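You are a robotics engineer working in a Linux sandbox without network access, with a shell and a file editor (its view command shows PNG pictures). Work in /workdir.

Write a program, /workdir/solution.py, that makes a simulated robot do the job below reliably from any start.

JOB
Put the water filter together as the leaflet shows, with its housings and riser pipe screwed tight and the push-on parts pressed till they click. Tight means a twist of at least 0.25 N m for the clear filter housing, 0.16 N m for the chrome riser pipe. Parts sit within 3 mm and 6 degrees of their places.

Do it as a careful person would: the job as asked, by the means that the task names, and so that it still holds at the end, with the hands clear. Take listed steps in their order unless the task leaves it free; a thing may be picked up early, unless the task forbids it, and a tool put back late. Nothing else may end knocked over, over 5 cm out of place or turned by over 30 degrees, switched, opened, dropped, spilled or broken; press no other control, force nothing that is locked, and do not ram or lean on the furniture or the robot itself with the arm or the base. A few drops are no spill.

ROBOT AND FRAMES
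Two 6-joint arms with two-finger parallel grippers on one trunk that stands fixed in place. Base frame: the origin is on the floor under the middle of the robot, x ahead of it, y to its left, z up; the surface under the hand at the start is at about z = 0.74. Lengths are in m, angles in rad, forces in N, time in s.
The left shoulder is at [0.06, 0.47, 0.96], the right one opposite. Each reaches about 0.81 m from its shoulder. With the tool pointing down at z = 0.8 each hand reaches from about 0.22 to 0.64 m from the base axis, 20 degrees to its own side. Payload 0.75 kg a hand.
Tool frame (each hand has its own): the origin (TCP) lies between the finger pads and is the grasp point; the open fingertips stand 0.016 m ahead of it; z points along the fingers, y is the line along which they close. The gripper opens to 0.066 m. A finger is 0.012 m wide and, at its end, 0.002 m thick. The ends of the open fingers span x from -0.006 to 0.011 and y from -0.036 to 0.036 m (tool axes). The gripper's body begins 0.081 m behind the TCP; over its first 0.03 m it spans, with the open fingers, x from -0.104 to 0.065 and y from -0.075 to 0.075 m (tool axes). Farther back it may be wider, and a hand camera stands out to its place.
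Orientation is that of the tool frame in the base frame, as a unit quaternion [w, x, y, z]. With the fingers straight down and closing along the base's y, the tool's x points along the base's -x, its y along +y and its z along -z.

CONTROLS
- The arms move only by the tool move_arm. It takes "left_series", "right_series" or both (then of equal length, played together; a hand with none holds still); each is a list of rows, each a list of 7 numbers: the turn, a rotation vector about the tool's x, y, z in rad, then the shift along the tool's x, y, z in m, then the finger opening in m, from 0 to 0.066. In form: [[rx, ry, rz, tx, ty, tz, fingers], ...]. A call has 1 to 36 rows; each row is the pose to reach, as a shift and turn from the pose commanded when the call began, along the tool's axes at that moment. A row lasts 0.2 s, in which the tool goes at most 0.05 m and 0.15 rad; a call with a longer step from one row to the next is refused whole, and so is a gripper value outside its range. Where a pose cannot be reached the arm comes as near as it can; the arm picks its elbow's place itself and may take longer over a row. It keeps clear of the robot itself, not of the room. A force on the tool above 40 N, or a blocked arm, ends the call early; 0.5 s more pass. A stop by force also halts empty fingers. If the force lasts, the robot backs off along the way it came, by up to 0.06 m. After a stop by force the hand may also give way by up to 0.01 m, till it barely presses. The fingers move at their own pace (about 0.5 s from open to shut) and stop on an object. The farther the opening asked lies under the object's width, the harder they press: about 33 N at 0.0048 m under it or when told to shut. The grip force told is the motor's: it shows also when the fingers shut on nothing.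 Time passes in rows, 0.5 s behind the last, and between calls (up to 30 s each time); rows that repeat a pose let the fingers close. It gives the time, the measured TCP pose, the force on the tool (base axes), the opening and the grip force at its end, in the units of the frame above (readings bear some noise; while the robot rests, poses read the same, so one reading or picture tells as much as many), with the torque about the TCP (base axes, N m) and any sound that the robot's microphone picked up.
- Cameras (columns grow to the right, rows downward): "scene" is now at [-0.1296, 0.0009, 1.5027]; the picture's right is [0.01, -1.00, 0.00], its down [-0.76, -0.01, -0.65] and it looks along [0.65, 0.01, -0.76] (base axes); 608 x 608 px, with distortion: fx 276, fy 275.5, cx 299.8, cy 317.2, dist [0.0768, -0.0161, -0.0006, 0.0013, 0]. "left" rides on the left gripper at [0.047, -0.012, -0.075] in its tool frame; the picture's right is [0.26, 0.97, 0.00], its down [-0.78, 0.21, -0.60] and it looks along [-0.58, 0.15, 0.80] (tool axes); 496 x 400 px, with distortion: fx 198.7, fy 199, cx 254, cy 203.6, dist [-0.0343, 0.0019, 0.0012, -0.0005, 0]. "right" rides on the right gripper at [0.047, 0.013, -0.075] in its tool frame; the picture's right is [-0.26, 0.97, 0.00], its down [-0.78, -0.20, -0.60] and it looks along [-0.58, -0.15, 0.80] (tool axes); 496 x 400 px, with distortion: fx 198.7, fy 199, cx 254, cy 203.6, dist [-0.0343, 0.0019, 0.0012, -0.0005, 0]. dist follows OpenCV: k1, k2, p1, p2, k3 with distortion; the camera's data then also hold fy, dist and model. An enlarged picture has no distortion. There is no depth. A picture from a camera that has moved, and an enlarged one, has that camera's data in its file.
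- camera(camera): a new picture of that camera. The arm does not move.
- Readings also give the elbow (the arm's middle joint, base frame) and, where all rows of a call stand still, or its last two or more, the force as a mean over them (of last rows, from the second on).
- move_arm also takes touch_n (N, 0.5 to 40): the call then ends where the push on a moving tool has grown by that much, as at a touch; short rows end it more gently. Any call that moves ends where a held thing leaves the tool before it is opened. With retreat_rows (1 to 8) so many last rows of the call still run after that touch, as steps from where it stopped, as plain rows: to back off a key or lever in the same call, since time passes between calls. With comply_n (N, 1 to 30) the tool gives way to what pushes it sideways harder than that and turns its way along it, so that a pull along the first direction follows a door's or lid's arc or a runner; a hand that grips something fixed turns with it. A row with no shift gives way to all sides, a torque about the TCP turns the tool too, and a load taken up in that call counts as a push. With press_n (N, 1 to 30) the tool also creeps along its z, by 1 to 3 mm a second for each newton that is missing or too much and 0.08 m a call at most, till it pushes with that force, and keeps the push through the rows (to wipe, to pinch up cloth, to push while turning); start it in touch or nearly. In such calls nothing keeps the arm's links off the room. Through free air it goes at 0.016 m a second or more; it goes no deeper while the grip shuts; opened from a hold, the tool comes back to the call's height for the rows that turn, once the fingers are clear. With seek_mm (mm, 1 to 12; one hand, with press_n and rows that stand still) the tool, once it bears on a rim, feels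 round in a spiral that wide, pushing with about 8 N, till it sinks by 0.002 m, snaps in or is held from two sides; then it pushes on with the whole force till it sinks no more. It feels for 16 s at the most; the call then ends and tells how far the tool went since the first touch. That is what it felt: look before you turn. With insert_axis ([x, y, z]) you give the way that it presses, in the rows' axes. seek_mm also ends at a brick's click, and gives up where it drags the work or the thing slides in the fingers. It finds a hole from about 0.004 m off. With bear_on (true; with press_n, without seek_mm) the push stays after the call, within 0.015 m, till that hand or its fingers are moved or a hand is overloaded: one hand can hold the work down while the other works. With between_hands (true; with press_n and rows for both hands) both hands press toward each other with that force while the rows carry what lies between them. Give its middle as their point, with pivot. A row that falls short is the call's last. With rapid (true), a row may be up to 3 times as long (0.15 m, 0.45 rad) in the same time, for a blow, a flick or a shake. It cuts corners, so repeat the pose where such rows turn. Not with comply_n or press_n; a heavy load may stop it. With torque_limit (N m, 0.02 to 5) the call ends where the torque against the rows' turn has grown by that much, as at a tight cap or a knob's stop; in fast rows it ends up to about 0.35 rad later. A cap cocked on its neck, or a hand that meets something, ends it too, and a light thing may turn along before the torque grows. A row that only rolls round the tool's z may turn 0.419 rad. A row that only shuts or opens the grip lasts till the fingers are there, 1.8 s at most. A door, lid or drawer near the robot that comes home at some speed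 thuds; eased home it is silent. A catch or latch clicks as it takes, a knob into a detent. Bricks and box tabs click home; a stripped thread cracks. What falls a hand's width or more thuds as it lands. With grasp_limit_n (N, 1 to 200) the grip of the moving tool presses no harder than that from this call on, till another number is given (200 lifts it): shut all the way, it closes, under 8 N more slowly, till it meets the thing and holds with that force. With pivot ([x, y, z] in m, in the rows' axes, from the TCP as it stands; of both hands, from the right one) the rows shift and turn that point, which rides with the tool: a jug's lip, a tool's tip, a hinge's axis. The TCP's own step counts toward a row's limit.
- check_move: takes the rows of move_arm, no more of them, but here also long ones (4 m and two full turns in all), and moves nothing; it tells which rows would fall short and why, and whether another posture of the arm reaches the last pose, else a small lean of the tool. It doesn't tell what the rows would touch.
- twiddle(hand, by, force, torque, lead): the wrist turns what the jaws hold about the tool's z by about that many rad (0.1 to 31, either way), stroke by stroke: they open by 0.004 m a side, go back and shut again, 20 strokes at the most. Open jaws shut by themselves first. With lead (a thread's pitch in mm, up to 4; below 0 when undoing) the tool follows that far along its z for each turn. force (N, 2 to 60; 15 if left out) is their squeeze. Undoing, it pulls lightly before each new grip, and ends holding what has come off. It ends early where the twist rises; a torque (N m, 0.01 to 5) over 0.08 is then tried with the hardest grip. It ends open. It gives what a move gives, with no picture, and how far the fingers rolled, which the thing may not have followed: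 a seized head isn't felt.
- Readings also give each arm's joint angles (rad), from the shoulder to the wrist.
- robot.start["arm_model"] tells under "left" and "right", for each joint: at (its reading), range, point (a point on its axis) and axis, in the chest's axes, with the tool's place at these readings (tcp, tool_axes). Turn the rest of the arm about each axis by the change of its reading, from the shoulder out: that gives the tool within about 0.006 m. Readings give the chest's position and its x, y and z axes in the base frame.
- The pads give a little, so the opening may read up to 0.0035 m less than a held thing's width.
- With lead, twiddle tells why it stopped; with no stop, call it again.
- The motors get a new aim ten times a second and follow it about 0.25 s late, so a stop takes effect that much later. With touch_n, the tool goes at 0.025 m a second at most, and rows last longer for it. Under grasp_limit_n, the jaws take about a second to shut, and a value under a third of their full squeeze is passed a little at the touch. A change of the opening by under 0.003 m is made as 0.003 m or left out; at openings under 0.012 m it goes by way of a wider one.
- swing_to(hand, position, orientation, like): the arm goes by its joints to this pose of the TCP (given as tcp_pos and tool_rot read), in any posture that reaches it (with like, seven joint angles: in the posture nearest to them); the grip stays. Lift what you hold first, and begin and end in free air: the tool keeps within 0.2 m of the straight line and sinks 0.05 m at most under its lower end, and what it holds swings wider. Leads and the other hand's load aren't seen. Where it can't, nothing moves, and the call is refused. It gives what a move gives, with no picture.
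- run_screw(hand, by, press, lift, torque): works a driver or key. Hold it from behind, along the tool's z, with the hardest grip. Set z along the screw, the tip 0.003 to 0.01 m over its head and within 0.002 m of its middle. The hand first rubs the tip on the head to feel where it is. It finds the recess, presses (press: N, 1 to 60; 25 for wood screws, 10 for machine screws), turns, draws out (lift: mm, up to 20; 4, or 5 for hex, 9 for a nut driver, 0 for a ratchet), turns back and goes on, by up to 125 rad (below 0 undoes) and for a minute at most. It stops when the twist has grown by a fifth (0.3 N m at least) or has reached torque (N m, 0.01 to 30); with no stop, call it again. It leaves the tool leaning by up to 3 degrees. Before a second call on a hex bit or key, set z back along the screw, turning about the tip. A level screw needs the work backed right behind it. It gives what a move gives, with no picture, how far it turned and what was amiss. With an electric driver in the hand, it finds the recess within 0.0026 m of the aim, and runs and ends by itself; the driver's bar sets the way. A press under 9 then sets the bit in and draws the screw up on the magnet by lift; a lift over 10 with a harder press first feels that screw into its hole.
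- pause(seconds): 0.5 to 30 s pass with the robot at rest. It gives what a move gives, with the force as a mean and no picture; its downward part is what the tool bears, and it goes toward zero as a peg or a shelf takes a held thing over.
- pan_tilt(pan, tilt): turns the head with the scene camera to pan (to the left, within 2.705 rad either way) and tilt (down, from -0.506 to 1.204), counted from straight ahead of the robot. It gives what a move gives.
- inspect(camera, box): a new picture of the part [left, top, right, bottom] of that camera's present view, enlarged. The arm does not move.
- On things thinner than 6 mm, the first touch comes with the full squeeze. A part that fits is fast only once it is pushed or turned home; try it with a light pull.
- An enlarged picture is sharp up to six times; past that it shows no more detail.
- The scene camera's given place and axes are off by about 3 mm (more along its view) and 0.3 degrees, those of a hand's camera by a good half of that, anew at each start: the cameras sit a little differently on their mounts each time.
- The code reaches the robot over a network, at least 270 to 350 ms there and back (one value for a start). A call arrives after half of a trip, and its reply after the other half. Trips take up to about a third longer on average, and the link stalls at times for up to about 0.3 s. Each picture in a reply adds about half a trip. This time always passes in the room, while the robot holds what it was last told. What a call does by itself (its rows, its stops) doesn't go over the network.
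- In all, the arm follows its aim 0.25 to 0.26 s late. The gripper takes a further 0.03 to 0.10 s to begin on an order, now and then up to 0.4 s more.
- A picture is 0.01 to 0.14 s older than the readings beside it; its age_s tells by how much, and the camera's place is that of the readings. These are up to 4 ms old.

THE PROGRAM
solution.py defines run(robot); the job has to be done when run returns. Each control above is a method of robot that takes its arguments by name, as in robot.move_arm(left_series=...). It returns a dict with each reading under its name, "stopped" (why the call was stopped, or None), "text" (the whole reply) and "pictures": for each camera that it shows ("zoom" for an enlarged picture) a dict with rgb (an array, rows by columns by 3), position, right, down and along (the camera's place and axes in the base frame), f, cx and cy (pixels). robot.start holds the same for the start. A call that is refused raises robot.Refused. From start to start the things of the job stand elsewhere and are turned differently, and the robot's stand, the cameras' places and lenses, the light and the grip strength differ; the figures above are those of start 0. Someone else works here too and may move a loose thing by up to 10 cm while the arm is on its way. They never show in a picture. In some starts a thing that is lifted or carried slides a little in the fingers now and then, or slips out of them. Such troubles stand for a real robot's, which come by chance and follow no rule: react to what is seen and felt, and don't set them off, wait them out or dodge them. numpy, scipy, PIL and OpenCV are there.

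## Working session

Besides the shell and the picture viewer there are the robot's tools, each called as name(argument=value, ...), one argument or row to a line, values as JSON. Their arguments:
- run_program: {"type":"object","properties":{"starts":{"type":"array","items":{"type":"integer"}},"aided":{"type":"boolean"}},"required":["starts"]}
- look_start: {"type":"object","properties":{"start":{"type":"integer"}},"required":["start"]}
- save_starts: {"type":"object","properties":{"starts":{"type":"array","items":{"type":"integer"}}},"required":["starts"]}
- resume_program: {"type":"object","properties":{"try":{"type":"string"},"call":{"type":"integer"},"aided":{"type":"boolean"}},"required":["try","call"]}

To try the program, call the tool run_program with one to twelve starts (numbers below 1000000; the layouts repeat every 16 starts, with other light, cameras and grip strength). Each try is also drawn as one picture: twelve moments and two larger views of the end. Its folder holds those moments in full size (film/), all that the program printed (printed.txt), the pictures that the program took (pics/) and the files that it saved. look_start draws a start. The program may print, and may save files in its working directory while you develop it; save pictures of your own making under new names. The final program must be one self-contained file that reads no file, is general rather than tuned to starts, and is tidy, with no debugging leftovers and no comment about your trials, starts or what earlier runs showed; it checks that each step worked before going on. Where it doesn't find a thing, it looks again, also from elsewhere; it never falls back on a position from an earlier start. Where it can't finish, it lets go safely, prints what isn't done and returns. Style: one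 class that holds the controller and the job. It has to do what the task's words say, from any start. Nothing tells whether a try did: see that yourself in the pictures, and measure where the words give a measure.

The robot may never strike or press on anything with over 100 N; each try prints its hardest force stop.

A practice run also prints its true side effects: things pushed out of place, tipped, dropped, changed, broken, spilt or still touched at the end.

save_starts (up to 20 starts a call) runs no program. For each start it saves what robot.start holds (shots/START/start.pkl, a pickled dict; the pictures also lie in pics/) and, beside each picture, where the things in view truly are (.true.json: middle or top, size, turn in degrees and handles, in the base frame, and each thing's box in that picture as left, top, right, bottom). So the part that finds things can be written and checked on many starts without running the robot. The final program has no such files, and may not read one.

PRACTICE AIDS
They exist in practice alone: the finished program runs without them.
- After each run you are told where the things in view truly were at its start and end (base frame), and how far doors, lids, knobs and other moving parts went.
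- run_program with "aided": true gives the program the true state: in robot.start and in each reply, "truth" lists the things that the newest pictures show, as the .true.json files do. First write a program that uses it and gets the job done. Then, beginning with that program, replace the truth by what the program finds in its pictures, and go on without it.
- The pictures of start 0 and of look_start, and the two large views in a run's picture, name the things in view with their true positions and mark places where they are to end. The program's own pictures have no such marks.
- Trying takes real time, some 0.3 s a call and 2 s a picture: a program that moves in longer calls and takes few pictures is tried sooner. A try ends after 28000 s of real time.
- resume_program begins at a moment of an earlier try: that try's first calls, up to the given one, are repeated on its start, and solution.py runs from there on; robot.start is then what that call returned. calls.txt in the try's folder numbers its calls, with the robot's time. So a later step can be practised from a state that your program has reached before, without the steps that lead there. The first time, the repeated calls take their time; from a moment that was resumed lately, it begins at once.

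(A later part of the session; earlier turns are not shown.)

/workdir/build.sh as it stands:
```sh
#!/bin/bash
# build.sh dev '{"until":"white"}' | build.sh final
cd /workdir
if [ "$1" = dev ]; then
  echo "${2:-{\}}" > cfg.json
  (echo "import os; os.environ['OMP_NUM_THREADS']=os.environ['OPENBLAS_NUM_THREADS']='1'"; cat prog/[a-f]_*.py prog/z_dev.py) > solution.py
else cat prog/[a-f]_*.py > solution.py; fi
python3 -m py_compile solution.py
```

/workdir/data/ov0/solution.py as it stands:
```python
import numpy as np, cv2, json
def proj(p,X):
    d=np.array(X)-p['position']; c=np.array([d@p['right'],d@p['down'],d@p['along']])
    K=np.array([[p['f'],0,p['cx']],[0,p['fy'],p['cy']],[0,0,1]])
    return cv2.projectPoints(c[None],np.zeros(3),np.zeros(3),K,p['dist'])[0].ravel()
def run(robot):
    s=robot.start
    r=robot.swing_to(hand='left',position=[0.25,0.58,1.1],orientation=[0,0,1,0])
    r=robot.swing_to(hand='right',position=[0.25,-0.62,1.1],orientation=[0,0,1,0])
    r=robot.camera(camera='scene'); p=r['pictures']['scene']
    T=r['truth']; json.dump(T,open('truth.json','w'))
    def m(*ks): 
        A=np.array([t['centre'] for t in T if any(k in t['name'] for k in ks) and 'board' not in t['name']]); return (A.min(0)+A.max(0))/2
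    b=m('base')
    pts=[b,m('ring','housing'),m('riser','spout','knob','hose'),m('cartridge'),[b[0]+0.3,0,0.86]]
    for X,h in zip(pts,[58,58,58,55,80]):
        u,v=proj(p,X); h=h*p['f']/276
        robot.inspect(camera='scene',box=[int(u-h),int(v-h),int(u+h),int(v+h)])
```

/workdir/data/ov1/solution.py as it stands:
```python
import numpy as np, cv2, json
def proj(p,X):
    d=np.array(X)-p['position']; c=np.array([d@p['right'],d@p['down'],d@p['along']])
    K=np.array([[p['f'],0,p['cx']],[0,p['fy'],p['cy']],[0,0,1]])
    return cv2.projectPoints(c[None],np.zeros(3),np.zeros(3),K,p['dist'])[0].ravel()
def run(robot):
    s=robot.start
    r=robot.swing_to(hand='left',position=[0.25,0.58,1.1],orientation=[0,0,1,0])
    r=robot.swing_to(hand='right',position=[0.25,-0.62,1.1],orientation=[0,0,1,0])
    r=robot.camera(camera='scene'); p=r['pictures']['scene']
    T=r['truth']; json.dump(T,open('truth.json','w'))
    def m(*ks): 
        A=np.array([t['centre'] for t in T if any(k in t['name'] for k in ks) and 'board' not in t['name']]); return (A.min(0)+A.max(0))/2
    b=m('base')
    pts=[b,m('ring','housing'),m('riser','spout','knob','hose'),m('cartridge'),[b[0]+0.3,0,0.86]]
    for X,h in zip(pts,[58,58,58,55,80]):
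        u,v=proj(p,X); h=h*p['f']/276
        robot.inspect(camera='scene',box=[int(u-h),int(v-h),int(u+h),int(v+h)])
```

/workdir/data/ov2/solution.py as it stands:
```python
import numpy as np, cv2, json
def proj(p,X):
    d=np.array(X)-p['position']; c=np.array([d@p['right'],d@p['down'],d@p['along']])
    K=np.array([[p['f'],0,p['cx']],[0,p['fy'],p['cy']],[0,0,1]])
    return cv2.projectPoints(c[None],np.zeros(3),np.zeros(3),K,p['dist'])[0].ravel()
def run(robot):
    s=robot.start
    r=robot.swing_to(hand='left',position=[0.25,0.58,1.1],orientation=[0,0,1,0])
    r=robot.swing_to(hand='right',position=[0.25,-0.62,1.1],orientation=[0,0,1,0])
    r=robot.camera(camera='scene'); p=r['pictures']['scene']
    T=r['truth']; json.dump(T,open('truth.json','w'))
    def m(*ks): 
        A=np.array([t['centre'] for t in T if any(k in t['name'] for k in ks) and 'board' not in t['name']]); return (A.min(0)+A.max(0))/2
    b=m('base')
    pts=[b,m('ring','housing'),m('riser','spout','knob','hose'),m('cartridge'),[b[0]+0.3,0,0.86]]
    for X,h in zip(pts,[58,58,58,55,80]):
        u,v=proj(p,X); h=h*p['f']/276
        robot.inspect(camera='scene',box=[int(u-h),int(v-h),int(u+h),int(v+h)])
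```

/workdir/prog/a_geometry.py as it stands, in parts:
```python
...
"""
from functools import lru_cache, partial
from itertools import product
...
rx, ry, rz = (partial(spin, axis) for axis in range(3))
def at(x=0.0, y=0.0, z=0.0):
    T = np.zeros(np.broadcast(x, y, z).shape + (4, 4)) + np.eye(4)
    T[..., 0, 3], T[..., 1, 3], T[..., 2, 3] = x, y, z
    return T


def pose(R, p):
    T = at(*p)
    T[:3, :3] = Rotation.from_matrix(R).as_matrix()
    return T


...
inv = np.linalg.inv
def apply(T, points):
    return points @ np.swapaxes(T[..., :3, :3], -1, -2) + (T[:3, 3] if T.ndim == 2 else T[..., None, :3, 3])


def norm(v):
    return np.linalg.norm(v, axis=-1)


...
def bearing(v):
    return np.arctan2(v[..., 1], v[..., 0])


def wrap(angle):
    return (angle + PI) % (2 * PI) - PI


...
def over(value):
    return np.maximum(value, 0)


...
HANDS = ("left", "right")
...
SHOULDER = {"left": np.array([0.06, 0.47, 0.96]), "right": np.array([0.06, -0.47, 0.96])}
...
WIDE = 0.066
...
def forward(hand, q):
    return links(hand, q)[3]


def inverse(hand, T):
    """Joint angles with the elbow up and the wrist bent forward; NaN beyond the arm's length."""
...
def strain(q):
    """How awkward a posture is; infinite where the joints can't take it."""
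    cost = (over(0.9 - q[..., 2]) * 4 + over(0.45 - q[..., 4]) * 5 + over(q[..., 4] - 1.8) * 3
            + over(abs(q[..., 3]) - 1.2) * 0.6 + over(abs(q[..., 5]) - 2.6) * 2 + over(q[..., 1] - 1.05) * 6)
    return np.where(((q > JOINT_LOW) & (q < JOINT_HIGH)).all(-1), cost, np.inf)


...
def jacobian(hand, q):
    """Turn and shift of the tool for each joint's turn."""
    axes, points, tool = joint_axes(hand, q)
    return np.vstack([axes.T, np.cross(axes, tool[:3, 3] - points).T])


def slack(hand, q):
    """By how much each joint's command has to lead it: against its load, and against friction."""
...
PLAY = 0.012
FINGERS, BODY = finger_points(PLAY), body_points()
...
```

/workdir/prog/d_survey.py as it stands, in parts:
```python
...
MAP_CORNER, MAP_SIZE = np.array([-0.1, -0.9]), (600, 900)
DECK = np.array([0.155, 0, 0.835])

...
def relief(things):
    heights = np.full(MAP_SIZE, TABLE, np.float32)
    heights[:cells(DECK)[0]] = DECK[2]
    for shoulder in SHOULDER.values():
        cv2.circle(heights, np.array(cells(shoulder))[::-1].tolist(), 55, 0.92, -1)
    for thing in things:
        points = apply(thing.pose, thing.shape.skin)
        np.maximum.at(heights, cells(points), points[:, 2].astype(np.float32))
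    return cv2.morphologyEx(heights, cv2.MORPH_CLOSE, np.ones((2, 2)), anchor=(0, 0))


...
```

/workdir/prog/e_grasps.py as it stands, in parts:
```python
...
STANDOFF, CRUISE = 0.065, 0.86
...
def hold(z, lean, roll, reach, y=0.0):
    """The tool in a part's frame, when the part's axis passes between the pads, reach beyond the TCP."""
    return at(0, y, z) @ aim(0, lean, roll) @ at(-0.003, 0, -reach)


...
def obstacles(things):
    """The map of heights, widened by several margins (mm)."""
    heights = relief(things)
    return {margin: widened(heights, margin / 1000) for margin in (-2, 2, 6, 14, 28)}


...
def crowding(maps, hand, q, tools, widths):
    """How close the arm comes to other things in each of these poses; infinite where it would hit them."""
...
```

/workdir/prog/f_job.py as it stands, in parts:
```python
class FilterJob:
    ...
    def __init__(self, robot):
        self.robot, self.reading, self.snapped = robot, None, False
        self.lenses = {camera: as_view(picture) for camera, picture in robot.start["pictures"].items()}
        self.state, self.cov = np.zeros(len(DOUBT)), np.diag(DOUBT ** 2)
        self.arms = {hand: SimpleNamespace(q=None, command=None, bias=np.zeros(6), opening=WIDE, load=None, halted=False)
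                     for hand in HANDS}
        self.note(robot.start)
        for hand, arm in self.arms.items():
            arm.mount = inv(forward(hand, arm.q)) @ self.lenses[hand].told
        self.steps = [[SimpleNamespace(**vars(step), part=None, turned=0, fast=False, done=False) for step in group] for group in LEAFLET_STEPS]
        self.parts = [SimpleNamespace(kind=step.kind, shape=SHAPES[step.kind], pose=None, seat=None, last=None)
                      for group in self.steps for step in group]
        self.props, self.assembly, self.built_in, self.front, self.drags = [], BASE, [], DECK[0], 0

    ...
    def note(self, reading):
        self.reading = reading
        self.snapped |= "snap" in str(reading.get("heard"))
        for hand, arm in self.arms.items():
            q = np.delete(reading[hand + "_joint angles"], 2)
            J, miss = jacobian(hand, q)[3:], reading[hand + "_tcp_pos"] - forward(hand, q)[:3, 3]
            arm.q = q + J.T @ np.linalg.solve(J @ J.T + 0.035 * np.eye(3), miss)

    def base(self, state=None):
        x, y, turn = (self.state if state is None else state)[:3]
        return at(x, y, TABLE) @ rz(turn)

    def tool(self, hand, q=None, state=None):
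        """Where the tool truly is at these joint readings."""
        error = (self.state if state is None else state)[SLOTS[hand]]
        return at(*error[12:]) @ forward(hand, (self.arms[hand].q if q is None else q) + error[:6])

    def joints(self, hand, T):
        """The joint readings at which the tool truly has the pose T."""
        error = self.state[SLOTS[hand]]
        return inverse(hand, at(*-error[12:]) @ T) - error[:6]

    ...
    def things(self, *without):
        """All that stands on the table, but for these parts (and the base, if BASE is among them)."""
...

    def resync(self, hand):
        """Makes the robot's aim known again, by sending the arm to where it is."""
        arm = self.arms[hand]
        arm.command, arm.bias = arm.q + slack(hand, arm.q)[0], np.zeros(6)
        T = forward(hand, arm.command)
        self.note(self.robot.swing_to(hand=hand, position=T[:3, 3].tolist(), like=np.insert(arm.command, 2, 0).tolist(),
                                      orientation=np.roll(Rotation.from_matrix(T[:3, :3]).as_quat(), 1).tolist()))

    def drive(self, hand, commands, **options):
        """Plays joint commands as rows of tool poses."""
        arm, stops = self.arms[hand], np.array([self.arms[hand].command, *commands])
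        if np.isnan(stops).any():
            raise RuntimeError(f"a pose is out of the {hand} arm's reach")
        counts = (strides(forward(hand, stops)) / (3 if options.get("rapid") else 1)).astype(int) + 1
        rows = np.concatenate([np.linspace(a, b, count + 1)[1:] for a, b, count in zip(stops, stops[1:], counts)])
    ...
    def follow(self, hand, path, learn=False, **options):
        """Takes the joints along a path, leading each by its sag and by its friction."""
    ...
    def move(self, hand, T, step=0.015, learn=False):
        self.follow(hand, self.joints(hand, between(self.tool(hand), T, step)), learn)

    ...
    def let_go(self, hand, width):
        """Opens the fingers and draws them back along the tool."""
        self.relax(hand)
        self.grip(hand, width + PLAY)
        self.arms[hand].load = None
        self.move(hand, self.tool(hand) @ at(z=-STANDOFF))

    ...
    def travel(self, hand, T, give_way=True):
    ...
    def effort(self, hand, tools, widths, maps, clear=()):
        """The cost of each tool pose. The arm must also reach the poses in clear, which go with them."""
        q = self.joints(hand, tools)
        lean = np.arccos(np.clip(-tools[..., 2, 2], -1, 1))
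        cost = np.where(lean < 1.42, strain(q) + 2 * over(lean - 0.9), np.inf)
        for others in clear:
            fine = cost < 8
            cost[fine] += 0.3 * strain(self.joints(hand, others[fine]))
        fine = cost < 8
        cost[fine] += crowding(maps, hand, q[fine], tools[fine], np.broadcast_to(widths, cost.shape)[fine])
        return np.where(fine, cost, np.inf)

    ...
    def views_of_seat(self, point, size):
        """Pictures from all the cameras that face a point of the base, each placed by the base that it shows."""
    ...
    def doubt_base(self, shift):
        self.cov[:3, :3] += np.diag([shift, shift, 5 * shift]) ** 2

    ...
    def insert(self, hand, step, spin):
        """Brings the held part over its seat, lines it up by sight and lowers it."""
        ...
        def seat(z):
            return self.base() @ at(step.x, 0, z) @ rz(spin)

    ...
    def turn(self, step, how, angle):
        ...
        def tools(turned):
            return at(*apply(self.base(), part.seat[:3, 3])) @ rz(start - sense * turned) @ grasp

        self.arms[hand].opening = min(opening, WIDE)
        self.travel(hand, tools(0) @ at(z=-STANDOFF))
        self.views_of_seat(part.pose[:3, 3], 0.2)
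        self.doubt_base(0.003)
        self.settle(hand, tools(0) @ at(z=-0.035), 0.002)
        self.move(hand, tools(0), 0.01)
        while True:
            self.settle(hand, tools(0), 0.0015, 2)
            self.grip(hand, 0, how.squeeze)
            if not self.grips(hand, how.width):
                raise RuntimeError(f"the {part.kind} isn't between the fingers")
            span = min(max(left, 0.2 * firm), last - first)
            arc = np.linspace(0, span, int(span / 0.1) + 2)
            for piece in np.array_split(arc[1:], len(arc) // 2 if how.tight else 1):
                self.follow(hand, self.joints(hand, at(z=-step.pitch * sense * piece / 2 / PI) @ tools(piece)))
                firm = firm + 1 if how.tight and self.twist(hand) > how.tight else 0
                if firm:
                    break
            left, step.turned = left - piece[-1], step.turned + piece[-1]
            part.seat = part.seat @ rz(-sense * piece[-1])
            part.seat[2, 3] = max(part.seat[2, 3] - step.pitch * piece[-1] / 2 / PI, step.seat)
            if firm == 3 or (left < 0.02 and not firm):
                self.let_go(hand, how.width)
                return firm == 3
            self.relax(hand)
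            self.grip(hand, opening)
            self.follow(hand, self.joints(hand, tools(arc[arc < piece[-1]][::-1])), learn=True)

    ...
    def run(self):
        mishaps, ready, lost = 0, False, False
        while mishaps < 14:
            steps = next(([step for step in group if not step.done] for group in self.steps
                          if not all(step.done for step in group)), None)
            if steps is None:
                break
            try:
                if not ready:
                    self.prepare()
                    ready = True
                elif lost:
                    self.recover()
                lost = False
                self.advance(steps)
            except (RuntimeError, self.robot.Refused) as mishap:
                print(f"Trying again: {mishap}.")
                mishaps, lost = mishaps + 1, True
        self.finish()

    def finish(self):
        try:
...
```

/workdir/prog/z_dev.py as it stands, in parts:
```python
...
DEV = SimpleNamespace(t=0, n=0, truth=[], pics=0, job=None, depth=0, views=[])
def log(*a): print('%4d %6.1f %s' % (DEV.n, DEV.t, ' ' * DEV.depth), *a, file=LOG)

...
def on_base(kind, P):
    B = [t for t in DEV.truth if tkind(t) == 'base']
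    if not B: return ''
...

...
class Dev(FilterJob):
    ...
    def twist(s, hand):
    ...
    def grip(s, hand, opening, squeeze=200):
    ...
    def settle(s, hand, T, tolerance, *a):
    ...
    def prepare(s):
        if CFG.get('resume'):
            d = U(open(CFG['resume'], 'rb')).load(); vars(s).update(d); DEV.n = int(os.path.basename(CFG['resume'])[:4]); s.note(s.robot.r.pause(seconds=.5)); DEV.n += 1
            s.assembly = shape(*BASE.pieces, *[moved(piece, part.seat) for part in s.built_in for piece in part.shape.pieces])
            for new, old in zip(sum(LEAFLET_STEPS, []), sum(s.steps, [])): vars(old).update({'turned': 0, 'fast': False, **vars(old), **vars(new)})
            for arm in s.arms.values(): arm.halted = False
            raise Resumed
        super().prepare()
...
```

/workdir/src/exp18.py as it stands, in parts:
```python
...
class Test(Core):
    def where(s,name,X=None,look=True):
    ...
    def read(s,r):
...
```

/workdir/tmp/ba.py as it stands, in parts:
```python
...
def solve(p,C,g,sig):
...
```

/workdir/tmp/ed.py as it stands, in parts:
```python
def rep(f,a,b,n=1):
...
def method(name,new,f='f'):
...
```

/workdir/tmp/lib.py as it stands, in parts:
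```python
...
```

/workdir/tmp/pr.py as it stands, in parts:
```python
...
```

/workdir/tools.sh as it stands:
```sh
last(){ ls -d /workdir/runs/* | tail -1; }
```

```bash
cd /workdir; cat > tmp/p1.py <<'EOF'
exec(open('tmp/ed.py').read())
rep('d','DECK = np.array([0.155, 0, 0.835])','DECK = np.array([0.174, 0, 0.85])')
rep('d','.tolist(), 55, 0.92, -1)','.tolist(), 58, 0.94, -1)')
EOF
python tmp/p1.py; cat >> tmp/pr.py <<'EOF'
print('-----')
maps=obstacles([]); n=0
for q,sh,qp in R:
    k=np.linalg.solve(jacobian('left',q),np.r_[0,0,0,sh,0,0]); q=q+k
    T=forward('left',q)
    if apply(T,BODY)[:,2].min()<.75: continue
    c=crowding(maps,'left',q[None],T[None],np.array([.03-PLAY]))[0]
    if c<np.inf: n+=1; print('free?',np.int32(T[:3,3]*1000),'lean %.1f'%np.arccos(-T[2,2]),c)
print(n,len(R))
EOF
python tmp/pr.py | sed -n '/-----/,$p'
```

```text
-----
free? [224   8 819] lean 0.2 0.0
free? [189  90 860] lean 0.7 5.222361145277433
free? [231  25 820] lean 0.4 0.7
free? [208  91 860] lean 0.3 0.0
free? [228 187 819] lean 0.5 0.7381976704499132
free? [228 309 819] lean 0.1 0.8291603616130677
6 162
```

```bash
cd /workdir; cat > tmp/p1.py <<'EOF'
exec(open('tmp/ed.py').read())
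method('resync','''
    def resync(self, hand):
        """Makes the robot's aim known again, by sending the arm to where it is, or else a little higher."""
        arm = self.arms[hand]
        for rise in (0, 0.015, 0.04):
            q = inverse(hand, at(rise / 2, 0, rise) @ forward(hand, arm.q))
            arm.command, arm.bias = q + slack(hand, q)[0], np.zeros(6)
            T = forward(hand, arm.command)
            with suppress(self.robot.Refused, ValueError):
                return self.note(self.robot.swing_to(
                    hand=hand, position=T[:3, 3].tolist(), like=np.insert(arm.command, 2, 0).tolist(),
                    orientation=np.roll(Rotation.from_matrix(T[:3, :3]).as_quat(), 1).tolist()))
        raise RuntimeError(f"the {hand} arm is stuck")
''')
rep('f','''            q = inverse(hand, at(rise / 2, 0, rise) @ forward(hand, arm.q))
''','''            q = arm.q + np.linalg.pinv(jacobian(hand, arm.q), 0.02) @ [0, 0, 0, rise / 2, 0, rise]
''')
rep('f','suppress(self.robot.Refused, ValueError)','suppress(self.robot.Refused)')
rep('a','from functools import','from contextlib import suppress\nfrom functools import')
rep('f','''        cost = np.where(lean < 1.42, strain(q) + 2 * over(lean - 0.9), np.inf)
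''','''        off_deck = (tools[..., 0, 3] > DECK[0] + 0.06) | (tools[..., 2, 3] > 0.9)
        cost = np.where((lean < 1.42) & off_deck, strain(q) + 2 * over(lean - 0.9), np.inf)
        for T in self.arms[hand].unlucky:
            cost += 1.2 * ((norm((tools - T)[..., :3, 3]) < 0.09) & (norm((tools - T)[..., :3, :3]).max(-1) < 0.35))
''')
rep('f','''load=None, halted=False)
                     for hand in HANDS}''','''load=None, halted=False,
                                           unlucky=[]) for hand in HANDS}''')
rep('f','''                mishaps, lost = mishaps + 1, True
''','''                mishaps, lost = mishaps + 1, True
                for hand, arm in self.arms.items():
                    arm.unlucky.append(self.tool(hand))
''')
rep('z','for arm in s.arms.values(): arm.halted = False','for arm in s.arms.values(): vars(arm).update({"halted": False, "unlucky": [], **vars(arm)})')
EOF
python tmp/p1.py; ./build.sh dev '{"resume":"/workdir/runs/036_start6/st/0605.pkl","mis":2}'
```

```text
(no output)
```

resume_program(
  try="036_start6",
  call=605,
  aided=true,
)

```text
start 6: the program ran to its end; ended at 1572 s after 268 calls; force stops 0; side effects: none; picture: runs/038_start6/film.png
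truly, at the start (base frame, m): white filter base middle [0.372, 0.029, 0.764], turned -112.0 degrees; red seal ring middle [0.299, 0.423, 0.757], turned 88.0 degrees; white sediment cartridge middle [0.485, -0.203, 0.788], turned 96.0 degrees; red seal ring middle [0.297, 0.345, 0.757], turned 88.0 degrees; black carbon cartridge middle [0.583, -0.177, 0.78], turned 4.0 degrees; red seal ring middle [0.294, 0.267, 0.757], turned 88.0 degrees; green mineral cartridge middle [0.508, -0.128, 0.78], turned -63.0 degrees; clear filter housing middle [0.429, 0.419, 0.793], turned 88.0 degrees; clear filter housing middle [0.427, 0.341, 0.793], turned 88.0 degrees; clear filter housing middle [0.424, 0.263, 0.793], turned 88.0 degrees; chrome riser pipe middle [0.328, -0.297, 0.759], turned 53.0 degrees; chrome swivel spout middle [0.383, -0.248, 0.757], turned -38.0 degrees; blue tap knob middle [0.375, -0.395, 0.756], turned 9.0 degrees; orange hose connector middle [0.399, -0.307, 0.757], turned 154.0 degrees; beige cartridge board middle [0.359, -0.293, 0.751], turned -89.0 degrees; green housing board middle [0.367, 0.343, 0.747], turned -92.0 degrees
truly, at the end (base frame, m): white filter base middle [0.369, 0.025, 0.764], turned -113.0 degrees; red seal ring middle [0.4, 0.097, 0.772], turned -95.0 degrees; white sediment cartridge middle [0.4, 0.097, 0.81], turned 133.0 degrees; black carbon cartridge middle [0.37, 0.025, 0.81], turned 26.0 degrees; green mineral cartridge middle [0.339, -0.047, 0.81], turned 64.0 degrees; clear filter housing middle [0.339, -0.047, 0.819], turned -58.0 degrees; clear filter housing middle [0.369, 0.025, 0.819], turned -75.0 degrees; clear filter housing middle [0.4, 0.097, 0.819], turned -30.0 degrees; chrome riser pipe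 middle [0.315, -0.102, 0.814], turned -74.0 degrees; chrome swivel spout middle [0.293, -0.092, 0.865], turned -114.0 degrees; blue tap knob middle [0.315, -0.102, 0.882], turned -73.0 degrees; orange hose connector middle [0.423, 0.15, 0.794], turned 49.0 degrees; green housing board middle [0.367, 0.343, 0.747], turned -92.0 degrees
The water filter is assembled.
```

```bash
cd /workdir; grep -v "large\|track [a-z]* s q" runs/038_start6/log.txt | cut -c1-230
```

```text
 606    0.0  === ADVANCE connector cpu 1
 606    0.0  PLAN connector -0.136 right 8.5 lean1.2u az0.0 z24 spin -0.26 rest 0.5s
 606    0.0  take 
 609 1074.2   track connector rs q0.60 n41 off [-1 -3 -2] [-0.6 -3.  -1.4] d=[ 0.  -0.9  0. ] tilt 89/90 
 612 1079.5   grip 0.0166 32.9
 613 1081.3  put_down right 
 617 1091.2   track connector rs q0.45 n20 off [-16  28   6] [-0.9 -0.6  0.2] d=[-1.3 -0.7  0.6] tilt 88/90 
 623 1100.6  === ADVANCE connector cpu 2 ([0.37, 0.025, 0.764], -113.0)
 623 1100.6  PLAN connector -0.136 left 4.0 lean1.0u az0.0 z23 spin -0.52  0.1s
 623 1100.6  take 
 627 1112.2   track connector ls q0.60 n33 off [-2  4 -6] [-1.   7.9  0.5] d=[-0.6 -0.7  0.5] tilt 89/90 
 630 1117.5   grip 0.0166 33.3
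 631 1119.3  insert left connector -0.5235987755982991
 637 1134.3   track connector slr q0.61 n81 off [-4 -7  0] [-1.1 -0.6 -0.4] d=[ 0.4  0.2 -0.3] tilt 1/1 [-134.   -0.   83.] t1 y161
 642 1139.0   track connector slr q0.59 n80 off [-1  1  0] [ 0.  -0.1 -0.3] d=[ 0.4 -0.5 -0.6] tilt 0/1 [-136.    1.   74.] t1 y162
 644 1143.6   lower left connector 
 646 1147.3    press 4 dz [ 0.5 -0.1  0.6] F [-6.   4.4  9.5] op 0.0166
 647 1149.1    press 9 dz [ 0.7 -0.   0.3] F [ 1.4  1.4 14.4] op 0.0166
 648 1150.9    press 14 dz [ 0.8 -0.2  0.2] F [-2.9  3.5 19.3] op 0.0166
 649 1152.7    HEARD snap
 649 1152.7    press 19 dz [ 0.4  0.3 -1. ] F [ 2.7  0.3 21.8] op 0.0166
 653 1158.2  secure connector
 653 1158.2   seat_of connector 0.0325
 656 1158.2    track connector slr q0.58 n93 off [-6  2  0] [-0.1 -0.  -0.7] d=[ 0.7 -0.1 -0.7] tilt 0/0 [-136.   -0.   54.] t0 y162
 656 1158.2  === ADVANCE riser cpu 5 ([0.37, 0.025, 0.764], -113.0)
 656 1158.2  PLAN riser 0.138 right 1.9 lean1.2d az0.0 z56 spin 3.93  0.1s
 656 1158.2  take 
 659 1165.8   track riser rs q0.43 n105 off [-17  12 -29] [-0.1  0.   0.4] d=[0.1 0.1 0.4] tilt 96/96 
 662 1171.2   grip 0.0148 32.6
 663 1173.0  insert right riser 3.9269908169872405
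 668 1184.9   track riser slr q0.37 n128 off [15  8  0] [ 0.3  1.1 -1.2] d=[ 0.3 -0.4 -0.5] tilt 0/1 [137.  -0. 102.] t1 y40
 672 1188.6   track riser slr q0.33 n128 off [-3  2  0] [0.  0.2 0.3] d=[ 0.1 -0.  -0.7] tilt 0/0 [137.  -1.  94.] t0 y40
 673 1192.0   lower right riser 
 675 1195.3    press 3 dz [0.3 0.1 0. ] F [-4.  -4.6  8.6] op 0.0148
 679 1200.8  secure riser
 679 1200.8   seat_of riser 0.036
 682 1200.8    track riser slr q0.36 n167 off [ -3 -11   0] [-0.4 -0.  -0.3] d=[-0.1  0.3 -0.3] tilt 0/0 [138.  -1.  80.] t0 y38
 682 1200.8   turn riser  24
 682 1200.8    strokes right lean0.2d az0.0 z66 1.4
 689 1214.0    grip 0.0152 19.3
 778 1421.0    turned riser dz 5.7 twist |-0.08| |-0.10| |-0.10| |-0.01| |-0.05| |0.00| |0.06| |-0.07| |-0.08| |0.01| |-0.02| |-0.02| |0.12| |0.04| |-0.01| |-0.03| |0.01| |-0.04|
 778 1421.0   turn riser  9
 778 1421.0    strokes right lean0.8d az0.0 z18 1.0
 785 1431.8    grip 0.027 32.8
 810 1465.5    turned riser dz 0.3 twist |-0.01| -0.02 0.0 -0.01 0.07 -0.02 -0.0 |-0.06| 0.06 0.23 |-0.03| 0.19 |-0.09| 0.22
 810 1465.5   seat_of riser 0.03
 813 1465.5    track riser slr q0.34 n163 off [-2 -4  0] [ 0.1 -0.1 -0.1] d=[-0.7  0.3 -0.1] tilt 0/0 [138.  -0.  74.] t0 y38
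 813 1465.5  === ADVANCE spout cpu 12 ([0.369, 0.025, 0.764], -113.0)
 813 1465.5  PLAN spout 0.138 right 2.9 lean1.4u az-2.6 z18 spin 0.00  0.2s
 813 1465.5  take 
 816 1473.6   track spout rs q0.47 n61 off [  7 -43  24] [ 1.7  0.8 -1.3] d=[-1.5 -0.3 -1.5] tilt 90/90 
 819 1483.6   grip 0.0252 33.1
 820 1485.4  insert right spout 0.0
 825 1495.0   track spout slr q0.39 n152 off [-14  19 -52] [ 0.3  1.9 -3.8] d=[-0.1  0.  -0.8] tilt 1/2 [136. -25. 151.] t2 y-4
 830 1499.9   track spout slr q0.38 n152 off [ 0  0 -5] [-0.2 -0.2  0.2] d=[-0.5  0.  -0.7] tilt 0/0 [137. -24. 144.] t0 y0
 831 1503.6   lower right spout 
 833 1507.2    press 4 dz [0.4 0.6 0.1] F [-3.7 -2.7  7.2] op 0.0226
 834 1509.1    press 9 dz [ 0.5  0.7 -0.2] F [-4.2 -3.7 11.2] op 0.0226
 835 1510.9    HEARD snap
 835 1510.9    press 14 dz [ 0.5  0.3 -1.1] F [-3.2 -4.6 15.4] op 0.0226
 839 1516.5  secure spout
 839 1516.5   seat_of spout 0.1065
 842 1516.5    track spout slr q0.42 n183 off [  4   9 -13] [-0.1  0.6 -0.6] d=[-0.8  0.4 -0.8] tilt 0/0 [137. -24. 125.] t0 y0
 842 1516.5  === ADVANCE knob cpu 16 ([0.369, 0.025, 0.764], -113.0)
 842 1516.5  PLAN knob 0.138 right 0.8 lean0.0d az0.0 z21 spin 0.52  0.1s
 842 1516.5  take 
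 845 1525.2   track knob rs q0.67 n39 off [0 0 0] [ 1.5  0.8 -0.3] d=[-1.2 -0.3  0.7] tilt 0/0 
 848 1530.6   grip 0.0244 32.7
 849 1532.4  insert right knob 0.5235987755982987
 854 1538.8   track knob slr q0.54 n31 off [-4  0  0] [-0.   0.8 -1.9] d=[-1.2  0.1 -0.3] tilt 0/0 [137.  -1. 167.] t0 y38
 859 1543.9   track knob slr q0.53 n33 off [-2  0  0] [-0.  -0.  -0.1] d=[-1.1  0.7 -0.5] tilt 0/0 [139.   1. 158.] t0 y38
 860 1547.7   lower right knob 
 862 1551.1    press 4 dz [0.1 1.3 1.4] F [ 1.7  3.2 12.4] op 0.0244
 863 1553.0    press 9 dz [0.1 1.3 1.3] F [-2.1 -3.2 16.2] op 0.0244
 864 1554.8    HEARD snap
 864 1554.8    press 14 dz [-0.1  1.   0.4] F [-1.5 -3.5 20.6] op 0.0244
 868 1560.3  secure knob
 868 1560.3   seat_of knob 0.133
 871 1560.3    track knob slr q0.57 n57 off [-1  5  0] [-0.1  0.2  0.8] d=[-1.   0.6 -0.2] tilt 0/0 [138.  -0. 142.] t0 y40
 871 1560.3  finish
 873 1571.4  END cpu 21 mem 173 undone []
```

View /workdir/runs/038_start6/film.png

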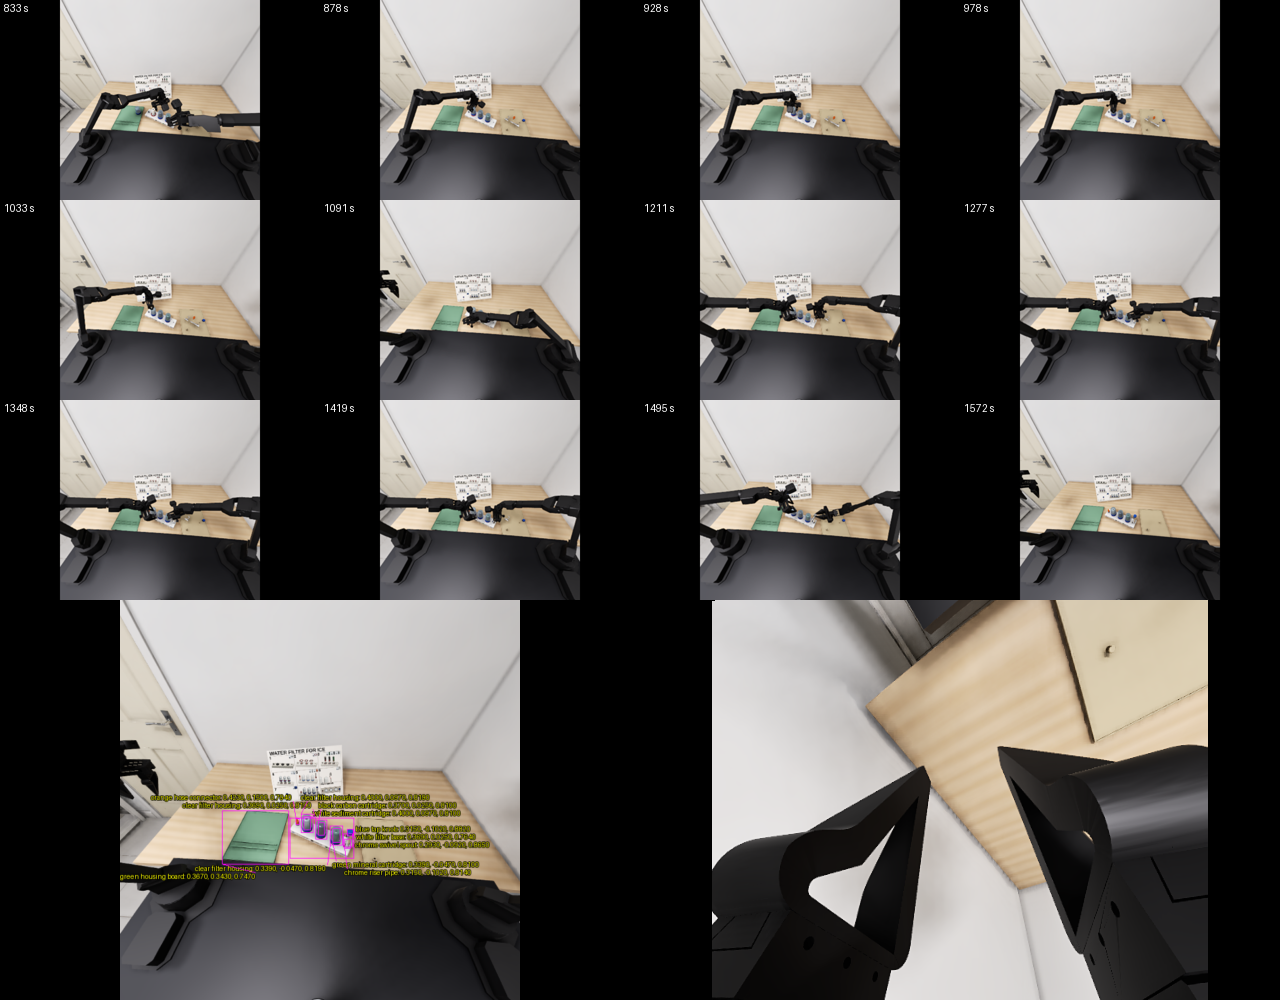

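```bash
cd /workdir
cat > tmp/e31.py <<'EOF'
def experiment(s):
    hand='left'; step=s.steps[2][0]; part=step.part; s.things(); DEV.tw=[]
    foot=at(*part.pose[:3,3]); h0=bearing(foot[:3,3]-SHOULDER[hand])
    for lean,sq in ((0,20),(0,200),(.2,26),(.2,200),(.6,26),(.6,200),(1.0,200)):
        grasp=hold(.06,lean,0,.002)
        tools=lambda a: at(*apply(s.base(),part.seat[:3,3]))@rz(h0+.3-a)@grasp
        if not strain(s.joints(hand,tools(np.array([0,.3,.6])))).max()<np.inf: log('skip',lean); continue
        s.arms[hand].opening=WIDE
        s.travel(hand,tools(0)@at(z=-STANDOFF)); s.views_of_seat(part.pose[:3,3],.2); s.doubt_base(.003)
        s.settle(hand,tools(0)@at(z=-.035),.002); s.move(hand,tools(0),.01); s.settle(hand,tools(0),.0015,2)
        DEV.quiet=9; s.grip(hand,0,sq); o=['%.2f|'%s.twist(hand)]
        for a in (.1,.2,.3,.4,.5):
            s.follow(hand,s.joints(hand,tools(np.array([a])))); t=s.twist(hand); m=s.reading[hand+'_moment'][2]
            got=wrap(h0+.3-bearing((s.tool(hand)@inv(grasp))[:3,0]))
            o.append('%.2f(%.2f a%.2f o%.1f)'%(t,-m,got,s.reading[hand+'_opening']*1000))
        log(lean,sq,*o,on_base('housing',part.pose))
        s.let_go(hand,.0508)
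EOF
./build.sh dev '{"resume":"/workdir/runs/036_start6/st/0605.pkl","exp":"/workdir/tmp/e31.py"}'
```

```text
(no output)
```

resume_program(
  try="036_start6",
  call=605,
  aided=true,
)

```text
start 6: the program ran to its end; ended at 1144 s after 57 calls; force stops 0; side effects: none; picture: runs/039_start6/film.png
truly, at the start (base frame, m): white filter base middle [0.372, 0.029, 0.764], turned -112.0 degrees; red seal ring middle [0.299, 0.423, 0.757], turned 88.0 degrees; white sediment cartridge middle [0.485, -0.203, 0.788], turned 96.0 degrees; red seal ring middle [0.297, 0.345, 0.757], turned 88.0 degrees; black carbon cartridge middle [0.583, -0.177, 0.78], turned 4.0 degrees; red seal ring middle [0.294, 0.267, 0.757], turned 88.0 degrees; green mineral cartridge middle [0.508, -0.128, 0.78], turned -63.0 degrees; clear filter housing middle [0.429, 0.419, 0.793], turned 88.0 degrees; clear filter housing middle [0.427, 0.341, 0.793], turned 88.0 degrees; clear filter housing middle [0.424, 0.263, 0.793], turned 88.0 degrees; chrome riser pipe middle [0.328, -0.297, 0.759], turned 53.0 degrees; chrome swivel spout middle [0.383, -0.248, 0.757], turned -38.0 degrees; blue tap knob middle [0.375, -0.395, 0.756], turned 9.0 degrees; orange hose connector middle [0.399, -0.307, 0.757], turned 154.0 degrees; beige cartridge board middle [0.359, -0.293, 0.751], turned -89.0 degrees; green housing board middle [0.367, 0.343, 0.747], turned -92.0 degrees
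truly, at the end (base frame, m): white filter base middle [0.37, 0.026, 0.764], turned -113.0 degrees; red seal ring middle [0.4, 0.097, 0.772], turned -97.0 degrees; white sediment cartridge middle [0.4, 0.097, 0.81], turned 133.0 degrees; red seal ring middle [0.369, 0.026, 0.772], turned -27.0 degrees; black carbon cartridge middle [0.37, 0.025, 0.81], turned 26.0 degrees; red seal ring middle [0.339, -0.046, 0.772], turned 18.0 degrees; green mineral cartridge middle [0.34, -0.046, 0.81], turned 64.0 degrees; clear filter housing middle [0.339, -0.046, 0.819], turned -59.0 degrees; clear filter housing middle [0.37, 0.026, 0.819], turned -76.0 degrees; clear filter housing middle [0.4, 0.097, 0.819], turned -34.0 degrees; chrome riser pipe middle [0.328, -0.297, 0.759], turned 90.0 degrees; chrome swivel spout middle [0.383, -0.248, 0.757], turned -38.0 degrees; blue tap knob middle [0.375, -0.395, 0.756], turned 9.0 degrees; orange hose connector middle [0.397, -0.31, 0.757], turned -119.0 degrees; green housing board middle [0.367, 0.343, 0.747], turned -92.0 degrees; water filter leaflet middle [0.728, 0.128, 0.873], turned -77.0 degrees
```

```bash
cd /workdir; . tools.sh; cut -c1-250 $(last)/log.txt
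```

```text
 617 1085.5  0 20 -0.02| 0.35(-0.38 a0.06 o50.3) 0.29(-0.32 a0.17 o49.6) 0.79(-0.82 a0.21 o49.6) 0.50(-0.53 a0.34 o50.0) 0.40(-0.43 a0.46 o50.3) [-78.  -1.  79.] t0 y81
 631 1103.6  0 200 -0.06| 0.70(-0.73 a0.02 o50.0) 0.36(-0.39 a0.16 o49.6) 0.78(-0.81 a0.21 o49.6) 0.97(-1.00 a0.29 o49.6) 0.75(-0.78 a0.42 o50.3) [-78.  -1.  79.] t0 y80
 645 1121.2  0.2 26 -0.13| 0.39(-0.47 a0.05 o50.3) 0.30(-0.36 a0.16 o50.0) 0.51(-0.63 a0.24 o49.6) 0.67(-0.74 a0.32 o50.0) 0.48(-0.54 a0.44 o50.3) [-78.  -1.  79.] t0 y80
 659 1139.2  0.2 200 0.01| 0.58(-0.69 a0.03 o50.0) 0.43(-0.51 a0.14 o50.0) 0.70(-0.86 a0.23 o49.6) 0.93(-1.05 a0.30 o49.6) 0.73(-0.78 a0.41 o50.3) [-77.  -0.  79.] t0 y78
 662 1143.5  skip 0.6
 662 1143.5  skip 0.6
 662 1143.5  skip 1.0
 662 1143.5  END cpu 4 mem 116 undone ['connector', 'riser', 'spout', 'knob']
```

```bash
cd /workdir; cat > tmp/p1.py <<'EOF'
exec(open('tmp/ed.py').read())
rep('f','self.grip(hand, 0, how.squeeze)','self.grip(hand, 0, how.squeeze if firm < 3 else 200)')
rep('f','''                firm = firm + 1 if how.tight and self.twist(hand) > how.tight else 0
''','''                share = self.twist(hand) / how.tight if how.tight else 0
                firm = firm + 1 if share > 0.7 else 0
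''')
rep('f','span = min(max(left, 0.2 * firm), last - first)','span = min(max(left, 0.2 * bool(firm)), last - first)')
rep('f','''            if firm == 3 or (left < 0.02 and not firm):
                self.let_go(hand, how.width)
                return firm == 3
''','''            tight = firm >= 3 and share > 1
            if tight or firm > 12 or (left < 0.02 and not firm):
                self.let_go(hand, how.width)
                return tight
''')
EOF
python tmp/p1.py; ./build.sh dev '{"mis":5}'; free -m
```

```text
               total        used        free      shared  buff/cache   available
Mem:            3984         353        3639          13         218        3630
Swap:              0           0           0
```

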